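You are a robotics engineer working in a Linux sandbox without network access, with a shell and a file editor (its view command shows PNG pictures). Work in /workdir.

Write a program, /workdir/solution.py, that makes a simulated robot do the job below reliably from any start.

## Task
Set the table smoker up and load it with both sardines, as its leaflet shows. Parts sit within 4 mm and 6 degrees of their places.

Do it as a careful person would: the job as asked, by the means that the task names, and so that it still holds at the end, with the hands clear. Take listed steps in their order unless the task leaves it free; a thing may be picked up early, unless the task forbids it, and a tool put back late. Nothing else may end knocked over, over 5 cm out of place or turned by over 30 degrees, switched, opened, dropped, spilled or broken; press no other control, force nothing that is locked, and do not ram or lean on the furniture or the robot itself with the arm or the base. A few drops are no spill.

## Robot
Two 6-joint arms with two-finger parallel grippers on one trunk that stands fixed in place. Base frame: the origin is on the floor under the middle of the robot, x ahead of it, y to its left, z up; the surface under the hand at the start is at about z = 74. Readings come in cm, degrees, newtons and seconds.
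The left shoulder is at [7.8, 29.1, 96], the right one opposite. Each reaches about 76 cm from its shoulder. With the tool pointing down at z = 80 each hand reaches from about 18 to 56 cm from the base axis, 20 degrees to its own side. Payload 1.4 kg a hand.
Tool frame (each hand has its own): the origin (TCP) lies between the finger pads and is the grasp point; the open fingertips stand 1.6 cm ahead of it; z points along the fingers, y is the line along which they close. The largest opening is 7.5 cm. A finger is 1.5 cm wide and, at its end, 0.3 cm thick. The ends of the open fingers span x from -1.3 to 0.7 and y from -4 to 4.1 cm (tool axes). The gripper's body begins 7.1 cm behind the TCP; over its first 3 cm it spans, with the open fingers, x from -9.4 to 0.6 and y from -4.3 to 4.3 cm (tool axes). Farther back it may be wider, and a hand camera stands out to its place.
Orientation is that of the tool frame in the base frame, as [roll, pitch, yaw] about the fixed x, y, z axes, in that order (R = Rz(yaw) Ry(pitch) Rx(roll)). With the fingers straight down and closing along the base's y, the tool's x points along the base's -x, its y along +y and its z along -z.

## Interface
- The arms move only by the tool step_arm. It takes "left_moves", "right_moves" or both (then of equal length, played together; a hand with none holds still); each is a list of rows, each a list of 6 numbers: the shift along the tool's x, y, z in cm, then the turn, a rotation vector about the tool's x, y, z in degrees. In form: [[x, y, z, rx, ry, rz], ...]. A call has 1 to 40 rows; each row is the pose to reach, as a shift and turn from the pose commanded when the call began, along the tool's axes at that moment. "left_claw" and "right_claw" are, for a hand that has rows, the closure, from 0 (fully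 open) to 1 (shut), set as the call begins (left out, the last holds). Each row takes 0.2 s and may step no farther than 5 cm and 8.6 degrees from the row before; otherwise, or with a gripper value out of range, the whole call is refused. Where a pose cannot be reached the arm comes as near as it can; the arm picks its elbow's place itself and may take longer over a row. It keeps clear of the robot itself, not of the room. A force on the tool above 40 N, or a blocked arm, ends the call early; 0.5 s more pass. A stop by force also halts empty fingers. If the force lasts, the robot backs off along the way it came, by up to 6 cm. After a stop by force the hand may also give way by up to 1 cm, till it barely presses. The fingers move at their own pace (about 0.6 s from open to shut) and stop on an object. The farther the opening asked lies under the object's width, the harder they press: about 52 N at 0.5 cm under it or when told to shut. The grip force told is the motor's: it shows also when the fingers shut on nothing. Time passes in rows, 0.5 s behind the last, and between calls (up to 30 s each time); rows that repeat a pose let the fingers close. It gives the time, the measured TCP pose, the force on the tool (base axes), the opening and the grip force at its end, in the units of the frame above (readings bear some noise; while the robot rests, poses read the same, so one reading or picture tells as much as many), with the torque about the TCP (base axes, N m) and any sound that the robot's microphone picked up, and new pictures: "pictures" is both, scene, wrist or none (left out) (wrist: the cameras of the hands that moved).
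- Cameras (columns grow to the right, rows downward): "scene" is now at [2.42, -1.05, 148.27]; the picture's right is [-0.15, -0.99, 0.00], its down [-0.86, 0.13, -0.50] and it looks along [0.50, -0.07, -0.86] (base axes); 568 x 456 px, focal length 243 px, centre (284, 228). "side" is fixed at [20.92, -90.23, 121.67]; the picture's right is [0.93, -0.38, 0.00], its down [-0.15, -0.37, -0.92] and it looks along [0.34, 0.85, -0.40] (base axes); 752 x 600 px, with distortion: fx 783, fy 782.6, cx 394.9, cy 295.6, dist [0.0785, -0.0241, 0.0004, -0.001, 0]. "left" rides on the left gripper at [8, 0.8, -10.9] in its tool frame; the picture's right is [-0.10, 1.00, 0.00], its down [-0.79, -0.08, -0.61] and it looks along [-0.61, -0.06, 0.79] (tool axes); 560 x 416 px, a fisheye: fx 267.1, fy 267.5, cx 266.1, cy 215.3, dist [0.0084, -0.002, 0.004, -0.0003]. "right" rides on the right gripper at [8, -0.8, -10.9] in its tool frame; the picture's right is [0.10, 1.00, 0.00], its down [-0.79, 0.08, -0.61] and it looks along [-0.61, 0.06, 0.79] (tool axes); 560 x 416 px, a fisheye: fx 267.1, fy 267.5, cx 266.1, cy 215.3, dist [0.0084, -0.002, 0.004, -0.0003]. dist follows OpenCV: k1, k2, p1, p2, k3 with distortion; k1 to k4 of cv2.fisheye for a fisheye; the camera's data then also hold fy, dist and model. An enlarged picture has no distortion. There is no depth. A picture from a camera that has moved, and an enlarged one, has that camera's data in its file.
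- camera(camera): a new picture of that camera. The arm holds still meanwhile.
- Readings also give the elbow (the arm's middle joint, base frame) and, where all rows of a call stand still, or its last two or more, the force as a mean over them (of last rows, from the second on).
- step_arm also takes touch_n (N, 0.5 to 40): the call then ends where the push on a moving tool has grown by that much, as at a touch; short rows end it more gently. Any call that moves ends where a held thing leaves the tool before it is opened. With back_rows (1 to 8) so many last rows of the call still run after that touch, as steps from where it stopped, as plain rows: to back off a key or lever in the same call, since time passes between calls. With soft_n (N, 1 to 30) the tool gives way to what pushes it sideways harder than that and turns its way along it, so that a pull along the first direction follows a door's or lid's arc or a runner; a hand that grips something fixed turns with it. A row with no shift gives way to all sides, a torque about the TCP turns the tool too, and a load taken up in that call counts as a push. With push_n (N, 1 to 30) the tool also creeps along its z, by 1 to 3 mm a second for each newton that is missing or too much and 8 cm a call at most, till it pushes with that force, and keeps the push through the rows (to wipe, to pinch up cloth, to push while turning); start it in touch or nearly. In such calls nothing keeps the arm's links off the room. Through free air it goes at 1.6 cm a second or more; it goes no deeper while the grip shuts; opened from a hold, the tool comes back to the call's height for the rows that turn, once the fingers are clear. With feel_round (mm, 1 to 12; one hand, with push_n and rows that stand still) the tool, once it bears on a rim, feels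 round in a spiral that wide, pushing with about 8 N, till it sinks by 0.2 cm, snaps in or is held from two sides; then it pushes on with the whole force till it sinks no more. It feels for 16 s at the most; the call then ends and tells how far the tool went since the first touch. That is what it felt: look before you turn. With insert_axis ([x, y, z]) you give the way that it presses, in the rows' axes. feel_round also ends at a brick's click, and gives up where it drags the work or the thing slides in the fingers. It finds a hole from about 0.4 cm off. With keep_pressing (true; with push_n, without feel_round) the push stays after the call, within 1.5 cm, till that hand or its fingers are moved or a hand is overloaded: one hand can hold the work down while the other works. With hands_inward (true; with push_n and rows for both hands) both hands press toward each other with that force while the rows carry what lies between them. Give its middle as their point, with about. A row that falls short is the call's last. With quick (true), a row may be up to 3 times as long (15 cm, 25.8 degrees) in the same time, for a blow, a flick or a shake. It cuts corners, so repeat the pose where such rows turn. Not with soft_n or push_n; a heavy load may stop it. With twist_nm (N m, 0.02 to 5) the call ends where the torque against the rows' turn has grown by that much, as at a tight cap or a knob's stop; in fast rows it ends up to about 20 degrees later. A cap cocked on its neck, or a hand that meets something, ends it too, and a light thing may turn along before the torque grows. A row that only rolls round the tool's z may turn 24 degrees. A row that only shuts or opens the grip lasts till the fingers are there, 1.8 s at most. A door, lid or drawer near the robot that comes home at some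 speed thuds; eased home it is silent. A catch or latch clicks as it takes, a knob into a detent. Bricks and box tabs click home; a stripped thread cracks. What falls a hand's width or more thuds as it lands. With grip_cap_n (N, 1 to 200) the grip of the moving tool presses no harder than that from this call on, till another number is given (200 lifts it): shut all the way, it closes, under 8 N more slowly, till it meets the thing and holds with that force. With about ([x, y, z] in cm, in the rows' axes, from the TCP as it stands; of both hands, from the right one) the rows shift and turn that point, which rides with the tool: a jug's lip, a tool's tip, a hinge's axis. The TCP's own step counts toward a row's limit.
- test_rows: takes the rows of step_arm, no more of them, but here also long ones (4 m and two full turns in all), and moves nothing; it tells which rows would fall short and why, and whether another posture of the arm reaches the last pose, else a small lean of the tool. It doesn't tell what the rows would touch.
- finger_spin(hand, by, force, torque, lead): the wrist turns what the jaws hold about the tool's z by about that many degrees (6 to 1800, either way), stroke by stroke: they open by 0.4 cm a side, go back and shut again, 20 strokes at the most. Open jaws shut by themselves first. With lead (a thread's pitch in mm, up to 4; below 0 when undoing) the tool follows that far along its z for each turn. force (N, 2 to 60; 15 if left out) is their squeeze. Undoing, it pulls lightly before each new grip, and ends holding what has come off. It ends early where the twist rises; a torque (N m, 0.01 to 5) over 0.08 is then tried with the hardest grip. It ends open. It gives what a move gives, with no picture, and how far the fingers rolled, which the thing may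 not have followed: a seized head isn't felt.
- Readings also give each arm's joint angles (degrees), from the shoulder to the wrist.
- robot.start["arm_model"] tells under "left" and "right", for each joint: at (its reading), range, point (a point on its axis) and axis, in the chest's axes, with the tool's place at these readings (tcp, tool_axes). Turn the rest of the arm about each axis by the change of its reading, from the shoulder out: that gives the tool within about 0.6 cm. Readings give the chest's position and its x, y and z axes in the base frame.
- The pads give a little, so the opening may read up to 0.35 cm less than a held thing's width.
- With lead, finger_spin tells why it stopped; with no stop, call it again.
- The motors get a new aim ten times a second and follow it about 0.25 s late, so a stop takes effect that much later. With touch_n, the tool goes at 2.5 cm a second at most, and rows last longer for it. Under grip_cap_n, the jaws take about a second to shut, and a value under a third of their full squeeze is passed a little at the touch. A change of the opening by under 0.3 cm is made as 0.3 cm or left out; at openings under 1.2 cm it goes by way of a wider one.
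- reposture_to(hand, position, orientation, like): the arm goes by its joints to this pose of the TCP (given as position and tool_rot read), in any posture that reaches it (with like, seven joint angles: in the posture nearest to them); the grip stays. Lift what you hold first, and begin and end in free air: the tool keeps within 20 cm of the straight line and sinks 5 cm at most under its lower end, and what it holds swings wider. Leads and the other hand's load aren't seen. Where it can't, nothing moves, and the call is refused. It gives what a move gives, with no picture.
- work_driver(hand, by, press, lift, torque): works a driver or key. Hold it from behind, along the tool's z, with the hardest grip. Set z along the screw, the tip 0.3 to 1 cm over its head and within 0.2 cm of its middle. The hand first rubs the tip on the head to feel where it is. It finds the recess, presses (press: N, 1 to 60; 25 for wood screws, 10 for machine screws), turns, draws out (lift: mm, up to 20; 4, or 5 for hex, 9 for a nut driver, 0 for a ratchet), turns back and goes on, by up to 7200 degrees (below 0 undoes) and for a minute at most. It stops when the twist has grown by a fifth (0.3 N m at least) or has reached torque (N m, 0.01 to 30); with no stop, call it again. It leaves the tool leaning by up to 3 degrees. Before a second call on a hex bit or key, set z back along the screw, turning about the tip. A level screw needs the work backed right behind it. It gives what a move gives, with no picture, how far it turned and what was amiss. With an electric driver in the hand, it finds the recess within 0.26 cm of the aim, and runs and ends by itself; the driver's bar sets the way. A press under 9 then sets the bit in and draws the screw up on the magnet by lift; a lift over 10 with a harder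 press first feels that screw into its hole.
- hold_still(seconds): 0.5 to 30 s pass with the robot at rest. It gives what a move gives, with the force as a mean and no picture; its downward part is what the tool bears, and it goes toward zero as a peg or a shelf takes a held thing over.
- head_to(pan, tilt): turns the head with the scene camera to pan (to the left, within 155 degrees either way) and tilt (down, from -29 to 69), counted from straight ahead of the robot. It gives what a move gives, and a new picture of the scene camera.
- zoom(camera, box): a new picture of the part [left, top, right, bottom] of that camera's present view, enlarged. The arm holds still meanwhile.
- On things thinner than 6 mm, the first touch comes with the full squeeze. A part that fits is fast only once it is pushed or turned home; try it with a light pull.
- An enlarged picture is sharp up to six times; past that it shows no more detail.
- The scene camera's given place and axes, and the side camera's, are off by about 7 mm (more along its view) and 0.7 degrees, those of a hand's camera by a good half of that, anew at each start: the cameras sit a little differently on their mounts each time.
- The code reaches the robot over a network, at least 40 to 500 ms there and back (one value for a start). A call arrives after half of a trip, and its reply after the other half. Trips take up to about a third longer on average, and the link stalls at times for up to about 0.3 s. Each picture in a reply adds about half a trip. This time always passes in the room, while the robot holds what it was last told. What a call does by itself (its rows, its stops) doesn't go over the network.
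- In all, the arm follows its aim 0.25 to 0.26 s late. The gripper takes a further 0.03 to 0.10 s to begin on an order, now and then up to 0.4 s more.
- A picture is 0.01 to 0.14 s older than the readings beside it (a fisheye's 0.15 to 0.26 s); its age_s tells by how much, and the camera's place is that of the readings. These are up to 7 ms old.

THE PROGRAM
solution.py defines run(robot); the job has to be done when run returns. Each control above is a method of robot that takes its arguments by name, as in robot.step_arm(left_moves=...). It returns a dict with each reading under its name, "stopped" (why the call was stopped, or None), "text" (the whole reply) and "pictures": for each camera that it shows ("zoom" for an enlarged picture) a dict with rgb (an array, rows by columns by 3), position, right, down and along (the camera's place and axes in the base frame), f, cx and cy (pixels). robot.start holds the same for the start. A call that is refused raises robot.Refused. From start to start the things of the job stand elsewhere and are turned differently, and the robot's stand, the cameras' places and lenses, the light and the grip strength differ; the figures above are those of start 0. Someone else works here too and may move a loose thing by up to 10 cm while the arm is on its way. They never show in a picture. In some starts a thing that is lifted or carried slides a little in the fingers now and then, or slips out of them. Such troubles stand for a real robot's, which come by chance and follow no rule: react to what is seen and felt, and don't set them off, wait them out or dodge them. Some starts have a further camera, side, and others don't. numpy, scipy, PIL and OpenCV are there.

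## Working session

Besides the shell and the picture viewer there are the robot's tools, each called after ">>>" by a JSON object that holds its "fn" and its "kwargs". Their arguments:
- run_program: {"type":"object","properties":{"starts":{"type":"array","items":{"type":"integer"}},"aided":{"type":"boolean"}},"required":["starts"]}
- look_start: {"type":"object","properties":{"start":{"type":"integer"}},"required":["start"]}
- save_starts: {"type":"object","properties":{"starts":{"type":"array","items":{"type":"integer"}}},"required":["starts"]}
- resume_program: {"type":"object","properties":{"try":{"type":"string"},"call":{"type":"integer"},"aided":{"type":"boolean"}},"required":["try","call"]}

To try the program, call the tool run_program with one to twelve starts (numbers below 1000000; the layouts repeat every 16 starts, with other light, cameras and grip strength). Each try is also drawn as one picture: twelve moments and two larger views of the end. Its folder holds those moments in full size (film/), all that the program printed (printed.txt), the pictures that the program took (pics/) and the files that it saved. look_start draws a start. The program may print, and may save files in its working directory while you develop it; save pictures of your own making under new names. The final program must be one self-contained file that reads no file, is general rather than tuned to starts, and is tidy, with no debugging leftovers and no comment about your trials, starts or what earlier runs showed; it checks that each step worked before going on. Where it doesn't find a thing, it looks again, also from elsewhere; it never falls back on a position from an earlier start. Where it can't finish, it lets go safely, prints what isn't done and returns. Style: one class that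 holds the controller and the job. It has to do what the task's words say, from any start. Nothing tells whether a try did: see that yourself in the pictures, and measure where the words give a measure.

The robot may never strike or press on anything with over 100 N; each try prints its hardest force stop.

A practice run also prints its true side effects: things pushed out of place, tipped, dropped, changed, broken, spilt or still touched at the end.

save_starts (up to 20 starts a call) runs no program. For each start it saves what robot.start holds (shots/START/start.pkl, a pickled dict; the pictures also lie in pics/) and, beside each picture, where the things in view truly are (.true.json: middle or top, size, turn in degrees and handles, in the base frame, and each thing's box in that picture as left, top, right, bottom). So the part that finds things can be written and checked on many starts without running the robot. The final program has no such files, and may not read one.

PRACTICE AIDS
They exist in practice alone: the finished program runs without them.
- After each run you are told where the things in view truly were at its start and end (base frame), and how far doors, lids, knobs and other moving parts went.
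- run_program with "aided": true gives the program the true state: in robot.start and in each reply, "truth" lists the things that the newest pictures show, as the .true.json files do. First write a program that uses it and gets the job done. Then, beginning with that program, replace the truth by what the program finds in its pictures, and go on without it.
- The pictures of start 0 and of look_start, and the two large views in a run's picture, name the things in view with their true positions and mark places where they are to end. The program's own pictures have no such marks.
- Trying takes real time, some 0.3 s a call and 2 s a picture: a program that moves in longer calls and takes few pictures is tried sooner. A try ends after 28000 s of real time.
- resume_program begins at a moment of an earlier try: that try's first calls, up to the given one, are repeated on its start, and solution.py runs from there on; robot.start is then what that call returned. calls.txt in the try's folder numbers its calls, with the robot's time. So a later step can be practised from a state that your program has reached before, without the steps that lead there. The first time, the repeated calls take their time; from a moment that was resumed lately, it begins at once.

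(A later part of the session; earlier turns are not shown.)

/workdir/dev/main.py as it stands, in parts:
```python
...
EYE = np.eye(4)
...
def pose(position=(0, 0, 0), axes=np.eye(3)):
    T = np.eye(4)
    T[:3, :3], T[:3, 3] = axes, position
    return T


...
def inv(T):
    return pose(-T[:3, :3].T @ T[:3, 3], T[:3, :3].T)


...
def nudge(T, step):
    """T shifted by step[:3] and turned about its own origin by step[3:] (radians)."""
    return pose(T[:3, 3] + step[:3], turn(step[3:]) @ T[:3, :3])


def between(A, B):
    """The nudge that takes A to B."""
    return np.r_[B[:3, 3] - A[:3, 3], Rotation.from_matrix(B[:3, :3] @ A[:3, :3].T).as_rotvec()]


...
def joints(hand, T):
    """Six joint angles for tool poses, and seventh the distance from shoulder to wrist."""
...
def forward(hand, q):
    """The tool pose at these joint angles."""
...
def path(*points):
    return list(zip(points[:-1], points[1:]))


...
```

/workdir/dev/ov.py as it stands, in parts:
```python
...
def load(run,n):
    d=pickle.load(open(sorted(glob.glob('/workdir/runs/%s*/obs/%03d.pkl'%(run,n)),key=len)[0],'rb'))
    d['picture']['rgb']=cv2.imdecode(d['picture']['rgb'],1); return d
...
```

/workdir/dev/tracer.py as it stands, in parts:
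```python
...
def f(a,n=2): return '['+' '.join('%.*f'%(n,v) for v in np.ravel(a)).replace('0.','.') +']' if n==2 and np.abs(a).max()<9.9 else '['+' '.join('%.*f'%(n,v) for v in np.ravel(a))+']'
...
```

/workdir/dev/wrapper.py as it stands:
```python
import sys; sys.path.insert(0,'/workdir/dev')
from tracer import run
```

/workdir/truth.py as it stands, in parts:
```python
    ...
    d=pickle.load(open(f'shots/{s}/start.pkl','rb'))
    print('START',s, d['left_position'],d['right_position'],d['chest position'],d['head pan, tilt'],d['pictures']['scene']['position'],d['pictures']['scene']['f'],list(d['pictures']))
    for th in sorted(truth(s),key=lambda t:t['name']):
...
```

```bash
cd /workdir/dev; cp wrapper.py ../solution.py; python3 - <<'E'
from tracer import *
import glob
R=[]
for fn in sorted(glob.glob('/workdir/runs/01[024]*/moves.pkl')):
    for m in pickle.load(open(fn,'rb')):
        d=between(forward(m['hand'],m['q1']),forward(m['hand'],m['aim']))
        R.append((np.r_[m['aim']-m['q1'],np.linalg.norm(d[:3]),np.degrees(np.linalg.norm(d[3:])),m['q1'][2],np.linalg.norm((forward(m['hand'],m['q1'])-forward(m['hand'],m['q0']))[:3,3])],fn[14:25],m['load'],len(m['route'])))
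for j in range(7):
    print('joint',j)
    for r in sorted(R,key=lambda r:-abs(r[0][j]))[:(6 if j in(1,2) else 2)]: print('  ',f(r[0],1),*r[1:])
E
```

```text
joint 0
   [-2.9 1.3 -1.0 -19.5 -7.2 -2.8 10.0 21.9 37.9 0.0] 014_start4/ [] 3
   [-2.9 1.2 -1.0 -19.1 -6.3 -2.8 9.7 21.1 37.8 0.0] 014_start4/ [] 3
joint 1
   [-0.5 -8.6 -2.0 -6.6 -2.5 -0.8 11.7 17.2 62.3 2.4] 010_start2/ ['stand'] 7
   [-0.3 -8.4 -1.9 -6.9 -2.3 -0.7 11.4 17.2 69.1 1.9] 010_start2/ ['stand'] 6
   [-0.4 -8.4 -2.4 -5.3 -0.8 -0.6 11.2 16.0 60.1 2.3] 010_start2/ ['stand'] 7
   [-0.3 -8.3 -4.4 -3.3 -1.8 1.0 12.0 16.4 58.6 2.2] 010_start2/ ['stand'] 13
   [-0.5 8.3 0.1 -6.8 -1.1 0.3 3.5 2.0 136.9 0.1] 010_start2/ [] 3
   [-0.5 8.2 0.2 -7.1 -1.1 0.3 3.6 1.9 136.9 0.5] 010_start2/ [] 3
joint 2
   [-0.2 -3.9 5.2 -3.0 0.6 -0.6 1.1 2.0 20.6 2.0] 014_start4/ ['sardine 2'] 3
   [-0.5 -3.2 -5.2 -3.6 -0.3 -0.5 8.3 12.1 65.6 1.8] 014_start6/ ['stand'] 6
   [-0.0 -2.7 -5.2 -7.4 -6.2 0.7 9.8 16.6 64.8 1.2] 014_start9/ ['stand'] 13
   [0.0 -2.5 -4.9 -2.3 -0.5 1.6 6.9 10.0 69.8 0.4] 014_start9/ ['stand'] 14
   [-0.9 -3.0 -4.7 -6.2 -4.8 0.2 9.4 14.9 70.5 3.1] 014_start9/ ['stand'] 15
   [-0.6 -3.3 -4.7 -4.3 1.2 -0.7 8.1 12.4 66.1 2.1] 014_start6/ ['stand'] 8
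joint 3
   [-2.8 1.2 -1.1 -20.0 -5.5 -2.8 9.9 22.1 37.9 0.4] 014_start4/ [] 3
   [-2.9 1.3 -1.0 -19.5 -7.2 -2.8 10.0 21.9 37.9 0.0] 014_start4/ [] 3
joint 4
   [-0.1 -3.5 -4.6 0.6 -11.3 0.6 8.2 13.8 45.8 2.2] 014_start43 ['stand'] 14
   [0.0 -3.7 -4.1 -1.5 -11.1 0.7 8.5 14.8 45.4 1.0] 014_start43 ['stand'] 3
joint 5
   [-0.4 -5.3 -2.4 -2.0 -4.4 4.0 8.8 12.5 65.1 0.8] 014_start43 ['stand'] 14
   [-2.2 1.3 -1.0 -14.5 -4.1 -2.9 7.4 16.1 37.8 0.0] 014_start4/ [] 3
joint 6
   [-0.3 -8.3 -4.4 -3.3 -1.8 1.0 12.0 16.4 58.6 2.2] 010_start2/ ['stand'] 13
   [-0.5 -8.6 -2.0 -6.6 -2.5 -0.8 11.7 17.2 62.3 2.4] 010_start2/ ['stand'] 7
```

```bash
cd /workdir; cat > solution.py <<'E'
import sys; sys.path.insert(0,'/workdir/dev')
from tracer import *
def run(robot):
    def T(r): return pose(r['right_position'],Rotation.from_euler('xyz',r['right_tool_rot'],degrees=True).as_matrix())
    cmd=T(robot.start); q0=joints('right',cmd)[:6]
    def home(q):
        nonlocal cmd
        cmd=forward('right',q)
        r=robot.reposture_to(hand='right',position=cmd[:3,3].tolist(),orientation=Rotation.from_matrix(cmd[:3,:3]).as_euler('xyz',degrees=True).tolist()); print('home',f(q-joints('right',T(r))[:6],1),r['stopped'])
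    def go(q,n=3,rest=1):
        nonlocal cmd
        G=forward('right',q); d=between(cmd,G); n=max(n,int(np.linalg.norm(d[:3])/3)+1,int(np.degrees(np.linalg.norm(d[3:]))/5)+1)
        rows=[]
        for s in list(np.linspace(0,1,n+1)[1:])+[1]*rest:
            e=between(EYE,inv(cmd)@nudge(cmd,d*s)); rows.append([float(v) for v in np.r_[e[:3],np.degrees(e[3:])]])
        r=robot.step_arm(right_moves=rows); cmd=G; e=between(T(r),G)
        print('aim',f(q[1:4],0),'lead',f((q-joints('right',T(r))[:6])[1:4],1),'%.1fcm'%np.linalg.norm(e[:3]),'F',f(r['right_wrist_force'],0),(r['stopped'] or '')[11:18],len(rows))
        return r['stopped']
    A=q0+[0,-9,-4,-3,0,0]; go(A); home(A)
    for rest in (1,0,4):
      for D in ([0,1,-2,1,0,0],[0,-1,-1,0,0,0],[0,-1,2,-1,0,0]):
        for k in range(1,6):
            if go(A+np.array(D)*k*1.,rest=rest): break
        home(A)
      if rest==0: break
E
```

```text
(no output)
```

>>> {"fn": "resume_program", "kwargs": {"try": "014_start43", "call": 177}}

```text
start 43: the program ran to its end; ended at 504 s after 27 calls; force stops 0; side effects: smoker box is still touched; picture: runs/016_start43/film.png
truly, at the start (base frame, cm): smoker stand middle [62.3, -0.5, 77.7], turned -87.0 degrees; spirit burner middle [46.4, -11.7, 75.8], turned -91.0 degrees; smoke pan middle [54.7, 23.9, 77.9], turned -93.0 degrees; wood chip cup middle [37.2, -12.9, 75.0], turned -75.0 degrees; drip plate middle [61.6, -24.4, 75.7], turned -89.0 degrees; wire rack middle [39.7, -28.8, 75.5], turned -82.0 degrees; sardine middle [42.1, 1.9, 75.2], turned -84.0 degrees; sardine middle [47.6, 2.4, 75.2], turned -84.0 degrees; smoker lid middle [38.5, 22.5, 75.9], turned -83.0 degrees; sardine tray middle [44.8, 2.2, 74.4], turned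 -84.0 degrees
truly, at the end (base frame, cm): smoker stand middle [57.1, -12.1, 77.7], turned -162.0 degrees; spirit burner middle [57.0, -12.1, 76.4], turned -102.0 degrees; smoke pan middle [55.9, 23.6, 89.9], turned -102.0 degrees; wood chip cup middle [37.2, -12.9, 75.0], turned -75.0 degrees; drip plate middle [55.0, -27.8, 75.7], turned 0.0 degrees; wire rack middle [39.7, -28.8, 75.5], turned -82.0 degrees; sardine middle [42.1, 1.9, 75.2], turned -84.0 degrees; sardine middle [47.6, 2.4, 75.2], turned -84.0 degrees; smoker lid middle [38.5, 22.5, 75.9], turned -83.0 degrees; sardine tray middle [44.8, 2.2, 74.4], turned -84.0 degrees; table smoker leaflet middle [83.7, 1.4, 87.3], turned -88.0 degrees
aim [56 48 15] lead [-5.5 -2.2 -5.8] 9.8cm F [-0 0 -2] row 6 ( 6
home [0.1 -4.8 -2.4 -6.0 0.1 -1.5] None
aim [57 46 16] lead [-3.3 -4.0 -6.7] 9.2cm F [2 1 -2] row 4 ( 4
home [0.1 -4.2 -2.1 -6.5 0.2 -1.9] None
aim [55 47 15] lead [-5.0 -1.4 -7.9] 9.3cm F [1 2 -2] row 4 ( 4
home [0.2 -4.0 -0.7 -7.0 0.1 -1.9] None
aim [55 50 14] lead [-4.6 -0.1 -6.4] 7.5cm F [12 10 -5]  4
aim [54 52 13] lead [-4.7 0.2 -6.7] 7.3cm F [11 10 -4]  4
aim [53 54 12] lead [-4.4 -0.3 -6.4] 7.3cm F [11 9 -5]  4
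aim [52 56 11] lead [-4.4 -0.4 -6.3] 7.3cm F [10 10 -4]  4
aim [51 58 10] lead [-4.4 -0.3 -6.3] 7.3cm F [10 9 -5]  4
home [0.1 0.4 -2.3 -3.3 0.2 -1.6] None
aim [57 46 16] lead [-0.5 -2.6 -4.3] 4.2cm F [-12 -12 -6]  3
aim [58 44 17] lead [-0.5 -2.1 -4.8] 4.1cm F [-12 -11 -7]  3
aim [59 42 18] lead [-0.7 -2.0 -4.9] 4.1cm F [-12 -11 -6]  3
aim [60 40 19] lead [-0.5 -2.6 -4.4] 4.3cm F [-12 -10 -6]  3
aim [61 38 20] lead [0.2 -3.8 -3.8] 4.2cm F [-11 -10 -6]  3
home [0.1 -5.2 -0.5 -7.5 0.2 -1.5] None
aim [55 47 15] lead [-4.0 -1.3 -5.8] 7.6cm F [9 10 -3]  3
aim [54 46 15] lead [-4.5 -2.8 -7.9] 10.0cm F [2 0 -1] row 3 ( 3
home [0.2 -2.5 -0.9 -7.4 0.1 -1.8] None
aim [55 50 14] lead [-3.7 0.5 -7.0] 6.2cm F [8 7 -3]  3
aim [54 52 13] lead [-4.7 0.0 -6.5] 7.4cm F [11 10 -5]  3
aim [53 54 12] lead [-4.8 0.3 -6.4] 7.3cm F [10 10 -4]  3
aim [52 56 11] lead [-5.0 0.7 -6.7] 7.3cm F [10 10 -4]  3
aim [51 58 10] lead [-4.5 -0.3 -6.2] 7.3cm F [10 9 -4]  3
home [0.1 0.4 -2.6 -3.0 0.2 -1.7] None
```

```bash
cd /workdir; ls; ls dev src runs; wc -l src/*; cat dev/mk.sh; cat dev/wrapper.py
```

```text
dev
mont.py
pics
runs
shots
solution.py
src
src_bak3
src_bak4
start0
truth.py
v
dev:
__pycache__
an1.py
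an2.py
an3.py
an4.py
an5.py
an6.py
an7.py
arm.py
calib0.py
cams0.pkl
det1.py
dims.py
ed.py
edges.py
fing.py
fing2.py
fish.py
fish2.py
fish3.py
fish4.py
fish5.py
fish6.py
fish7.py
fish8.py
fish9.py
fishcases.pkl
fishlib.py
fishobs.pkl
fishobs.py
fishset.py
fishtrue.pkl
fishtrue2.pkl
fit.py
geo.py
lay.py
loc0.pkl
loc0.py
main.py
mk.sh
ov.py
plot.py
probe.py
reach.py
rect.py
replay.py
rfish.py
rk.py
servo.py
shp.py
st1.py
st2.py
t_askew.py
top.py
top2.py
tr.sh
tracer.py
wrapper.py

runs:
002_start0
003_start0
004_start0
005_start0
006_start0
007_start16
007_start17
007_start18
007_start19
007_start20
007_start21
007_start22
007_start23
007_start24
007_start25
007_start26
007_start27
008_start3
009_start1
009_start3
010_start1
010_start2
010_start3
010_start8
011_start0
012_start11
012_start2
013_start11
014_start4
014_start43
014_start5
014_start6
014_start7
014_start9
015_start43
016_start43

src:
p1_geometry.py
p2_shapes.py
p3_vision.py
p4_plan.py
p5_job.py
  150 src/p1_geometry.py
  186 src/p2_shapes.py
  207 src/p3_vision.py
  282 src/p4_plan.py
  747 src/p5_job.py
 1572 total
#!/bin/sh
cd /workdir/src; cat p?_*.py > /workdir/dev/main.py
import sys; sys.path.insert(0,'/workdir/dev')
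from tracer import run
```

```bash
cd /workdir; cat src/p5_job.py | head -420
```

```text
# ---------------------------------------------------------------- the job

PARTS = ('stand', 'pan', 'lid', 'plate', 'burner', 'tray', 'sardine 1', 'sardine 2', 'rack', 'cup')
LEAST_SHARE = {'stand': .55, 'pan': .55, 'lid': .8, 'plate': .8, 'burner': .72, 'tray': .75, 'sardine': .68, 'rack': .6, 'cup': .65}
SQUEEZE = {'sardine': 4, 'cup': 14}
TALLEST, HOVER, TRAY_FLOOR = 8, 1, .4
HALVES = [(19, 74, -8, 46), (19, 74, -48, 8)]
LOOKOUTS = [(hand, tool((x, side * y, 97), 180, lean), (x - 14, x + 20, side * y - 24, side * y + 24))
            for hand, side in zip(HANDS, (1, -1)) for x, y, lean in ((38, 20, 0), (50, 18, 20))]
PARKED = {'left': tool((28, 38, 97)), 'right': tool((28, -38, 97))}
WEIGHT = {'stand': 11, 'burner': 1.2, 'pan': 4.5, 'cup': .3, 'plate': 2.3, 'rack': 1, 'sardine': .3, 'lid': 4}
GIVE = np.degrees(.01) / np.array([80, 80, 80, 10, 10, 10])  # degrees that a joint yields to one N cm
SAG, FRICTION = np.array([0, -.2, -.1, 0, 0, 0]), np.array([.38, 1.45, .95, .85, .8, .58])
STICTION = np.array([.08, .2, .28, .2, .1, .1])
JOINT_RANGE = np.array([[-140, -20, 19, -87.5, -87.5, -117.5], [140, 110, 170, 87.5, 87.5, 117.5]])
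FINGERTIPS = np.array([(.1, 0, 1.2), (-2, 0, 1.2), (.1, 1.5, 1.2), (.1, -1.5, 1.2), (.1, 0, -.5)])
LONGEST_LEAD = 8.3  # an aim much farther ahead of the tool makes the arm count as blocked
ROUNDS, MOST_TROUBLES, MOST_REPEATS = 50, 20, 5
Hold = namedtuple('Hold', 'name hand grasp origin')


class SmokerJob:
    """Keeps a Kalman filter over the poses of cameras, hands and parts, steers the soft arms by it, and does the job.
    A RuntimeError ends an attempt at a step; the step is then planned anew from what the cameras show."""

    def __init__(self, robot):
        self.robot = robot
        self.parent, self.local, self.given = {}, {}, {}
        frames = ('scene', 'left', 'right', 'left camera', 'right camera') + PARTS
        self.slot = {name: slice(6 * index, 6 * index + 6) for index, name in enumerate(frames)}
        self.covariance = np.zeros((6 * len(frames),) * 2)
        self.opening, self.command, self.lag, self.lag_covariance = {}, {}, {}, {}
        self.unsure, self.lost = set(), set(PARTS)
        self.done, self.flips, self.shunned, self.placings = [], [0, 180], [], dict.fromkeys(STEPS, 0)
        self.hold = self.scene = self.ground = None
        self.note(robot.start)
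        self.put('scene', None, EYE, spread((.7, .7, 1.2), .8))
        for hand in HANDS:
            self.put(hand, None, EYE, spread(.6, 3))
            self.put(hand + ' camera', hand, EYE, spread(.35, .4))
            self.given[hand + ' camera'] = inv(self.given[hand]) @ camera_pose(robot.start['pictures'][hand])
            self.command[hand] = self.given[hand]
            self.lag[hand] = np.c_[SAG, FRICTION]
            self.lag_covariance[hand] = np.array([np.diag([.6, .2 * friction]) ** 2 for friction in FRICTION])

    # ------------------------------------------------------------ where things are

    def put(self, name, parent, T, covariance):
        """Starts a frame afresh at T in its parent (None: the room)."""
        self.parent[name], self.local[name] = parent, T
        self.covariance[self.slot[name]] = self.covariance[:, self.slot[name]] = 0
        self.doubt(name, covariance)

    def doubt(self, name, covariance):
        self.covariance[self.slot[name], self.slot[name]] += covariance

    def base(self, name):
        return self.world(self.parent[name]) @ self.given.get(name, EYE)

    def world(self, name):
        return EYE if name is None else self.base(name) @ self.local[name]

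    def layout(self):
        return {name: self.world(name) for name in PARTS if name in self.local}

    def chain(self, name):
        """A frame and all that it rides on."""
        return [] if name is None else [name] + self.chain(self.parent.get(name))

    def holder(self, name):
        return next((link for link in self.chain(name) if link in HANDS), None)

    def group(self, name):
        """The parts that ride on a frame, with the frame itself if it is a part."""
        return [part for part in self.layout() if name in self.chain(part)]

    def relative(self, viewer, name):
        """A frame's pose as seen from another, and how nudges of all frames act on it."""
        T, effect = self.world(name), np.zeros((6, len(self.covariance)))
        for sign, frame in ((1, name), (-1, viewer)):
            for link in self.chain(frame):
                effect[:, self.slot[link]] += sign * lever(T[:3, 3] - self.world(link)[:3, 3]) @ both(self.base(link))
        return inv(self.world(viewer)) @ T, both(self.world(viewer)).T @ effect

    def uncertainty(self, viewer, name):
        effect = self.relative(viewer, name)[1]
        return effect @ self.covariance @ effect.T

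    def learn(self, viewer, name, information, pull):
        """Takes in evidence on the nudge of a frame's pose as seen from another."""
        effect = self.relative(viewer, name)[1]
        gain = self.covariance @ effect.T @ np.linalg.inv(np.eye(6) + information @ effect @ self.covariance @ effect.T)
        for frame in self.local:
            self.local[frame] = nudge(self.local[frame], gain[self.slot[frame]] @ pull)
        self.covariance -= gain @ information @ effect @ self.covariance
        self.covariance = (self.covariance + self.covariance.T) / 2

    def lay_flat(self, name, level):
        """Takes in that a part lies flat at this level in its parent."""
        T = self.local[name]
        information = np.diag([0, 0, 1 / .02, 1 / .002, 1 / .002, 0]) ** 2
        self.learn(self.parent[name], name, information, information @ between(T, flat(*T[:2, 3], level, heading(T))))

    def leeway(self, name):
        """How a part may have moved unnoticed, as a covariance in its parent."""
        if name in HANDS:
            return spread(.3, .6)
        if self.parent[name] in HANDS:
            arm = lever(self.local[name][:3, 3])
            roll, swivel = 2 if kind(name) == 'sardine' else .3, .3 if self.opening[self.parent[name]] < 1 else 1.5
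            return arm @ spread((.3, .02, .3), (roll, 3, swivel)) @ arm.T
        if name in self.unsure or (kind(name) == 'sardine' and name not in self.done):
            return spread((.3, .3, .3), (3, 3, 2 * (kind(name) not in ROUND)))
        play = .2 if self.parent[name] else 1
        return spread((.4 * play, .4 * play, 0), (0, 0, 3 * play * (kind(name) not in ROUND)))

    # ------------------------------------------------------------ looking

    def note(self, reply):
        for hand in HANDS:
            if hand + '_position' in reply:
                T = pose(reply[hand + '_position'], Rotation.from_euler('xyz', reply[hand + '_tool_rot'], degrees=True).as_matrix())
                if hand in self.local:
                    step = between(self.given[hand], T)
                    way, angle = np.linalg.norm(step[:3]), np.degrees(np.linalg.norm(step[3:]))
                    moved = min(1., 5 * way)
                    self.doubt(hand, spread(.05 * moved + .012 * way + .004 * angle, .15 * moved + .025 * way + .015 * angle))
                    for name in self.layout():
                        if self.parent[name] == hand:
                            self.doubt(name, .002 * moved * self.leeway(name))
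                self.given[hand], self.opening[hand] = T, reply[hand + '_opening']
        return reply

    def observe(self, camera, picture, focus):
        """Fits all that a picture shows. Gives for each part in view how well it fits, 1 being enough. Those in focus
        are also searched for where they may have been moved to, and are noted as lost or as found."""
        eye, hand, edges = inv(self.world(camera)), camera.split()[0], with_edges(picture)
        shown = [name for name, T in self.layout().items() if in_view(picture, apply(eye @ T, SKELETON[kind(name)])).mean() > .15]
        shown.sort(key=lambda name: np.linalg.norm((eye @ self.world(name))[:3, 3]) + 50 * (name in focus) + 50 * (name in self.unsure))
        held = [name for name in shown if self.holder(name)]
        standing, shares = [name for name in shown if name not in held], {}
        if hand in HANDS:
            for name in held:
                shares[name] = self.fit(camera, edges, [name], [name] * (name in focus))
            if held:
                cover = [apply(self.relative(camera, name)[0], SKELETON[kind(name)]) for name in held]
                edges = with_edges(picture, np.vstack(cover))
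            else:
                self.sight_fingers(hand, edges)
            steady = [name for name in standing if name not in self.unsure]
            if len(steady) > 1:
                self.fit(camera, edges, steady, [hand])
        for name in standing:
            shares[name] = self.fit(camera, edges, [name], [name] * (name in focus))
        if hand not in HANDS:
            for name in held:
                shares[name] = self.fit(camera, edges, [name], [self.holder(name), name] * (name in focus))
        shares = {name: share / LEAST_SHARE[kind(name)] for name, share in shares.items() if share is not None}
        self.lost |= {name for name in focus if shares.get(name, 1) < .65}
        self.lost -= {name for name in focus if shares.get(name, 0) > 1}
        return shares

    def fit(self, camera, picture, members, suspects):
        """Fits parts to a picture as one body and takes in the result. If they fit much better with the suspect
        frames shifted, those are taken to have moved. Gives the share of edges found, or None if too few show."""
        name, eye = members[0], inv(self.world(camera))
        blockers = [(gripper_shape(self.opening[hand]), eye @ self.world(hand), .15 if camera.startswith(hand) else .5) for hand in HANDS]
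        blockers += [(SHAPES[kind(other)], eye @ T, .08) for other, T in self.layout().items() if other not in members]
        shapes = [(SHAPES[kind(member)], self.relative(name, member)[0]) for member in members]
        T, effect = self.relative(camera, name)
        if kind(name) == 'sardine' and len(members) == 1:
            picture = with_edges(picture, picture['cover'], np.linalg.norm(T[:3, 3]))
        expected, least = effect @ self.covariance @ effect.T + spread(.05, .3), min(LEAST_SHARE[kind(member)] for member in members)
        found, moved = match(picture, shapes, T, expected, blockers), 0
        if found.count < 30:
            return None
        if suspects and found.count > 70:
            leeway = sum(effect[:, self.slot[frame]] @ self.leeway(frame) @ effect[:, self.slot[frame]].T for frame in suspects)
            for scale, margin in ((1, .08), (12, .15)):
                if found.share < least or (scale == 1 and len(members) == 1):
                    looser = match(picture, shapes, T, expected + scale * leeway, blockers)
                    if looser.score > found.score + margin and looser.count > .8 * found.count and looser.share > .9 * least:
                        found, moved = looser, scale
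        if found.share > .75 * least:
            for frame in suspects:
                self.doubt(frame, moved * self.leeway(frame))
            floor = spread(.12, .5) if len(members) > 1 else spread((.03, .03, .3), .25) if camera == 'scene' else spread(.02, .12)
            self.learn(camera, name, *tempered(found, floor))
        return found.share if found.count > 60 else None

    def sight_fingers(self, hand, picture):
        camera = hand + ' camera'
        found = match(picture, [(fingers_shape(self.opening[hand]), EYE)], self.relative(camera, hand)[0], self.uncertainty(camera, hand))
        if found.share > .5:
            self.learn(camera, hand, *tempered(found, spread(.05, .5)))

    def look(self, hand, *focus):
        return self.observe(hand + ' camera', self.robot.camera(camera=hand)['pictures'][hand], focus)

    def enlarge(self, points):
        """A picture of these points of the room from the scene camera."""
        pixels = project(self.scene, apply(inv(self.world('scene')), points))
        size = np.array(self.scene['rgb'].shape[1::-1])
        low, high = np.clip(pixels.min(0), 0, size - 30), np.clip(pixels.max(0) + 1, 30, size)
        return self.robot.zoom(camera='scene', box=[int(edge) for edge in np.r_[low, high]])['pictures']['zoom']

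    def close_up(self, parts):
        points = np.vstack([apply(T, SKELETON[kind(name)]) for name, T in parts])
        return self.enlarge(np.vstack([points + shift for shift in mirrored([(3, 3, 0)])]))

    def inspect(self, *focus):
        """Looks at these parts closely with the scene camera."""
        return self.observe('scene', self.close_up([(name, self.world(name)) for name in focus]), focus)

    def overview(self, region):
        return self.enlarge([(x, y, TABLE) for x in region[:2] for y in region[2:]])

    def viewpoints(self):
        """A camera and its pictures of regions of the table: first from the head, then from the free hands."""
        yield 'scene', [(self.overview(region), region) for region in HALVES]
        for hand, place, region in LOOKOUTS:
            if not self.group(hand):
                self.park(HANDS[hand == 'left'])
                self.travel(hand, place)
                picture = self.robot.camera(camera=hand)['pictures'][hand]
                self.observe(hand + ' camera', picture, [])
                yield hand + ' camera', [(picture, region)]

    def find(self):
        """Searches for the lost parts, each with what it bears."""
        for camera, pictures in self.viewpoints():
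            eye = self.world(camera)
            views = [(with_edges(picture), *from_above(picture, eye, region), region) for picture, region in pictures]
            for search_for in (self.find_flat, self.find_askew):
                for name in PARTS:
                    if name in self.lost and not self.holder(name):
                        search_for(name, camera, eye, views)
            if all(map(self.holder, self.lost)):
                return
        if self.lost != {'tray'} or self.ground is None:
            raise RuntimeError('not found: ' + ', '.join(sorted(self.lost)))

    def members(self, name):
        return [(SHAPES[kind(part)], self.relative(name, part)[0]) for part in self.group(name)] or [(SHAPES[kind(name)], EYE)]

    def offers(self, name, eye, views, level, loose, things=()):
        """Likely poses of a part as seen from eye, the best first, each with the picture that shows it."""
        members, blockers = self.members(name), [(SHAPES[what], inv(eye) @ T, .08) for what, T in things]
        found = [(match(picture, members, inv(eye) @ T, turned(loose + spread(.3, .3), inv(eye)), blockers), picture)
                 for picture, view, above, region in views for T in candidates(view, above, region, kind(name), members, level, 6)]
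        found.sort(key=lambda entry: -entry[0].share)
        return [(fit.pose, picture) for fit, picture in found if fit.share > LEAST_SHARE[kind(name)] - .1]

    def underneath(self, T, *ignored):
        """The parts that are known to stand where T is."""
        return {name for name, place in self.layout().items() if not (self.holder(name) or name in self.lost or name in ignored)
                and (np.abs(apply(inv(place), T[:3, 3])[:2]) < HALF_SIZE[kind(name)] + .5).all()}

    def find_flat(self, name, camera, eye, views):
        """Searches for a part lying flat on the table, or a fish on the tray."""
        what, group = kind(name), self.group(name)
        loose = spread((.5, .5, .05), (.3, .3, 3 * (what not in ROUND)))
        for seen, picture in self.offers(name, eye, views, TABLE, loose):
            eye = self.world(camera)
            T = eye @ seen
            covered = self.underneath(T, *group)
            if covered - ({'tray'} if what == 'sardine' else set()):
                continue
            level = TABLE + TRAY_FLOOR * bool(covered)
            T = flat(*(T[:2, 3] + (eye[:2, 3] - T[:2, 3]) * (level - T[2, 3]) / (eye[2, 3] - T[2, 3])), level, heading(T))
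            if len(group) > 1 and abs(heading(inv(self.world(name)) @ T)) > 90:
                T = T @ flat(yaw=180)
            picture = self.close_up([(name, T)]) if camera == 'scene' else picture
            if what == 'sardine':
                edges, wide = with_edges(picture), turned(4 * loose, inv(eye))
                fits = [match(edges, self.members(name), inv(eye) @ T @ flat(yaw=flip), wide) for flip in (0, 180)]
                T = eye @ max(fits, key=lambda fit: fit.score).pose
            doubt = spread((.7, .7, .03), (.1, .1, 3 * (what not in ROUND)))
            if self.confirm(name, camera, picture, flat(*T[:2, 3], level, heading(T)), doubt, False):
                return

    def find_askew(self, name, camera, eye, views):
        """Searches for a part that was let go, lying in any way on other things near there."""
        if name in self.unsure:
            last, loose = self.world(name), spread((.5, .5, 1.2), (7, 7, 3 * (kind(name) not in ROUND)))
            things = others(self.layout(), *self.group(name), *self.lost, *filter(self.holder, self.layout()))
            for seen, picture in self.offers(name, eye, views, max(last[2, 3], TABLE + .7), loose, things):
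                T = self.world(camera) @ seen
                if np.linalg.norm(T[:2, 3] - last[:2, 3]) < 10:
                    if self.confirm(name, camera, self.close_up([(name, T)]) if camera == 'scene' else picture, T, loose, True):
                        return

    def confirm(self, name, camera, picture, T, covariance, unsure):
        """Takes a part to be at T if the picture bears that out."""
        before, was_unsure = (self.parent.get(name), self.local.get(name)), set(self.unsure)
        self.put(name, None, T, covariance)
        (self.unsure.add if unsure else self.unsure.discard)(name)
        shares = self.observe(camera, picture, [name])
        if max(shares.get(part, 0) for part in self.group(name)) > 1:
            self.lost -= set(self.group(name))
            return True
        if before[1] is None:
            del self.local[name], self.parent[name]
        else:
            self.put(name, *before, covariance)
        self.unsure = was_unsure
        return False

    # ------------------------------------------------------------ moving

    def sag(self, hand, q):
        """How far the joints yield to the load at these angles."""
        if self.hold is None or self.parent[self.hold.name] != hand:
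            return np.zeros(6)
        heights = [(forward(hand, q + step) @ self.local[self.hold.name])[2, 3] for step in np.vstack([np.zeros(6), np.eye(6)])]
        return -WEIGHT[kind(self.hold.name)] * GIVE * np.degrees(np.array(heights[1:]) - heights[0])

    def drive(self, hand, route):
        """Leads the joints along a route of readings. Each joint's aim is set beyond its goal by its sag and its
        friction, and both are learnt from where the moves end."""
        start, aim = joints(hand, self.given[hand])[:6], joints(hand, self.command[hand])[:6]
        lag, aims, way, last = self.lag[hand], [], np.zeros(6), start.copy()
        for q in route:
            moving = np.abs(q - last) > .03
            way[moving], last[moving] = np.sign(q - last)[moving], q[moving]
            lead = lag[:, 0] + way * lag[:, 1] - self.sag(hand, q)
            lead *= min(1, LONGEST_LEAD / np.linalg.norm((forward(hand, q + lead) - forward(hand, q))[:3, 3]))
            aim = np.where((way != 0) | (len(route) > 6), q + lead, aim)
            aims.append(aim)
        self.send(hand, aims)
        end = joints(hand, self.given[hand])[:6]
        far, short = np.abs(end - start)[1:4].sum(), aim - end + self.sag(hand, end)
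        for j, covariance in enumerate(self.lag_covariance[hand]):
            covariance += np.diag([.05 + (.012 if j in (1, 2, 3) else .004) * far, .01 + .002 * far]) ** 2
            if way[j]:
                seen = np.array([1, way[j]])
                gain = covariance @ seen / (seen @ covariance @ seen + STICTION[j] ** 2)
                lag[j] += gain * (short[j] - seen @ lag[j])
                covariance -= np.outer(gain, seen @ covariance)
        lag[:, 1] = np.clip(lag[:, 1], .55 * FRICTION, 1.6 * FRICTION)

    def send(self, hand, aims):
        """Commands these joint angles one after another, in rows short enough."""
        poses = [self.command[hand]]
        for aim in aims:
            start, step = poses[-1], between(poses[-1], forward(hand, np.clip(aim, *JOINT_RANGE)))
            count = int(max(np.linalg.norm(step[:3]) / 4.5, np.degrees(np.linalg.norm(step[3:])) / 8)) + 1
            poses += [nudge(start, step * (index + 1) / count) for index in range(count)]
        poses = poses[1:] + poses[-1:]
        for first in range(0, len(poses), 40):
            steps = [between(EYE, inv(self.command[hand]) @ T) for T in poses[first:first + 40]]
            rows = [[float(value) for value in np.r_[step[:3], np.degrees(step[3:])]] for step in steps]
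            reply = self.note(self.robot.step_arm(**{hand + '_moves': rows}))
            self.command[hand] = poses[first:first + 40][-1]
            if reply['stopped']:
                self.command[hand] = self.given[hand]
                self.lag_covariance[hand][:, 0, 0] += 1
                if 'left the tool' in reply['stopped'] and self.group(hand):
                    self.drop()
                raise RuntimeError(f"the {hand} hand was stopped: {reply['stopped']}")

    def grip(self, hand, opening, squeeze=200):
        rows = [[0.] * 6] * (10 if squeeze < 200 else 4)
        closure = float(np.clip(1 - opening / 7.5, 0, 1))
        self.note(self.robot.step_arm(**{hand + '_moves': rows, hand + '_claw': closure}, grip_cap_n=squeeze))

    def move(self, hand, *goals, pace=2.0):
        """Takes the true tool through these poses, easing in and out of each."""
        route, start = [], self.world(hand)
        for goal in goals:
            route += [within_reach(hand, T @ inv(self.local[hand])) for T in eased(start, goal, pace)]
            start = goal
        self.drive(hand, route)

    def travel(self, hand, goal):
        """Goes up, across just high enough to clear everything, and down to goal."""
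        start, load = self.world(hand), self.group(hand)
        points = np.vstack([hull(self.opening[hand])] + [apply(inv(start) @ self.world(name), SKELETON[kind(name)]) for name in load])
        across = np.array(eased(flat(z=-start[2, 3]) @ start, flat(z=-goal[2, 3]) @ goal, 2))
        swept, things = apply(across, points), others(self.layout(), *load)
        strays = [apply(self.world(part), SKELETON[kind(part)])[:, 2].max() - TABLE for name in self.lost - set(load) for part in self.group(name)]
        unknown = max(strays + [TALLEST])
        if load and not strays:
            unknown *= (swept[..., :2] @ self.ground[:, :2].T + self.ground[:, 2])[..., self.ground[:, 0] > -.5].max(-1) > 2
        berth = 2.2 + 2 * np.sqrt(self.uncertainty(None, hand)[2, 2])
        height = max(min(start[2, 3], goal[2, 3]), TABLE + berth - (swept[..., 2] - unknown).min())
        while room(swept + [0, 0, height], things).min() < berth:
            height += .5
        self.move(hand, *(flat(z=max(0, height - T[2, 3])) @ T for T in (start, goal)), goal, pace=2.0 if load else 3.0)

    def park(self, hand):
        """Takes a hand out of the way. The last bit goes by reposture_to, after which its command is known for sure."""
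        if self.command[hand] is not PARKED[hand]:
            if self.scene is not None:
                self.travel(hand, PARKED[hand])
            orientation = Rotation.from_matrix(PARKED[hand][:3, :3]).as_euler('xyz', degrees=True)
            self.note(self.robot.reposture_to(hand=hand, position=PARKED[hand][:3, 3].tolist(), orientation=orientation.tolist()))
            self.command[hand], self.lag[hand][:, 0] = PARKED[hand], SAG

    def miss(self, frame, points, goal):
        """How far points of a frame are from where they would be with the frame at goal."""
        return apply(goal, points) - apply(self.world(frame), points)

    def is_near(self, frame, points, goal, sideways, upright=np.inf):
        shifts = self.miss(frame, points, goal)
        return np.linalg.norm(shifts[:, :2], axis=1).max() < sideways and abs(shifts[:, 2].mean()) < upright and np.ptp(shifts[:, 2]) < 2.6 * upright

    def trim(self, frame, points, goal, upright_weight):
        """Shifts points of a hand or its load toward goal by a small step, turning only joints that are worth their stiction."""
        hand, shifts, weights = self.holder(frame), self.miss(frame, points, goal), np.array([1, 1, upright_weight])
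        riding = apply(inv(self.given[hand]) @ self.world(frame), points)
        q = joints(hand, self.given[hand])[:6]
        places = [apply(forward(hand, q + step), riding) for step in np.vstack([np.zeros(6), .01 * np.eye(6)])]
        slope = np.stack([((place - places[0]) * weights).ravel() / .01 for place in places[1:]], 1)
        slope, wanted = np.vstack([slope, .04 * np.eye(6)]), np.r_[(shifts * weights).ravel(), np.zeros(6)]
        plans = []
        for used in map(np.array, itertools.product((False, True), repeat=6)):
            if used.any():
```

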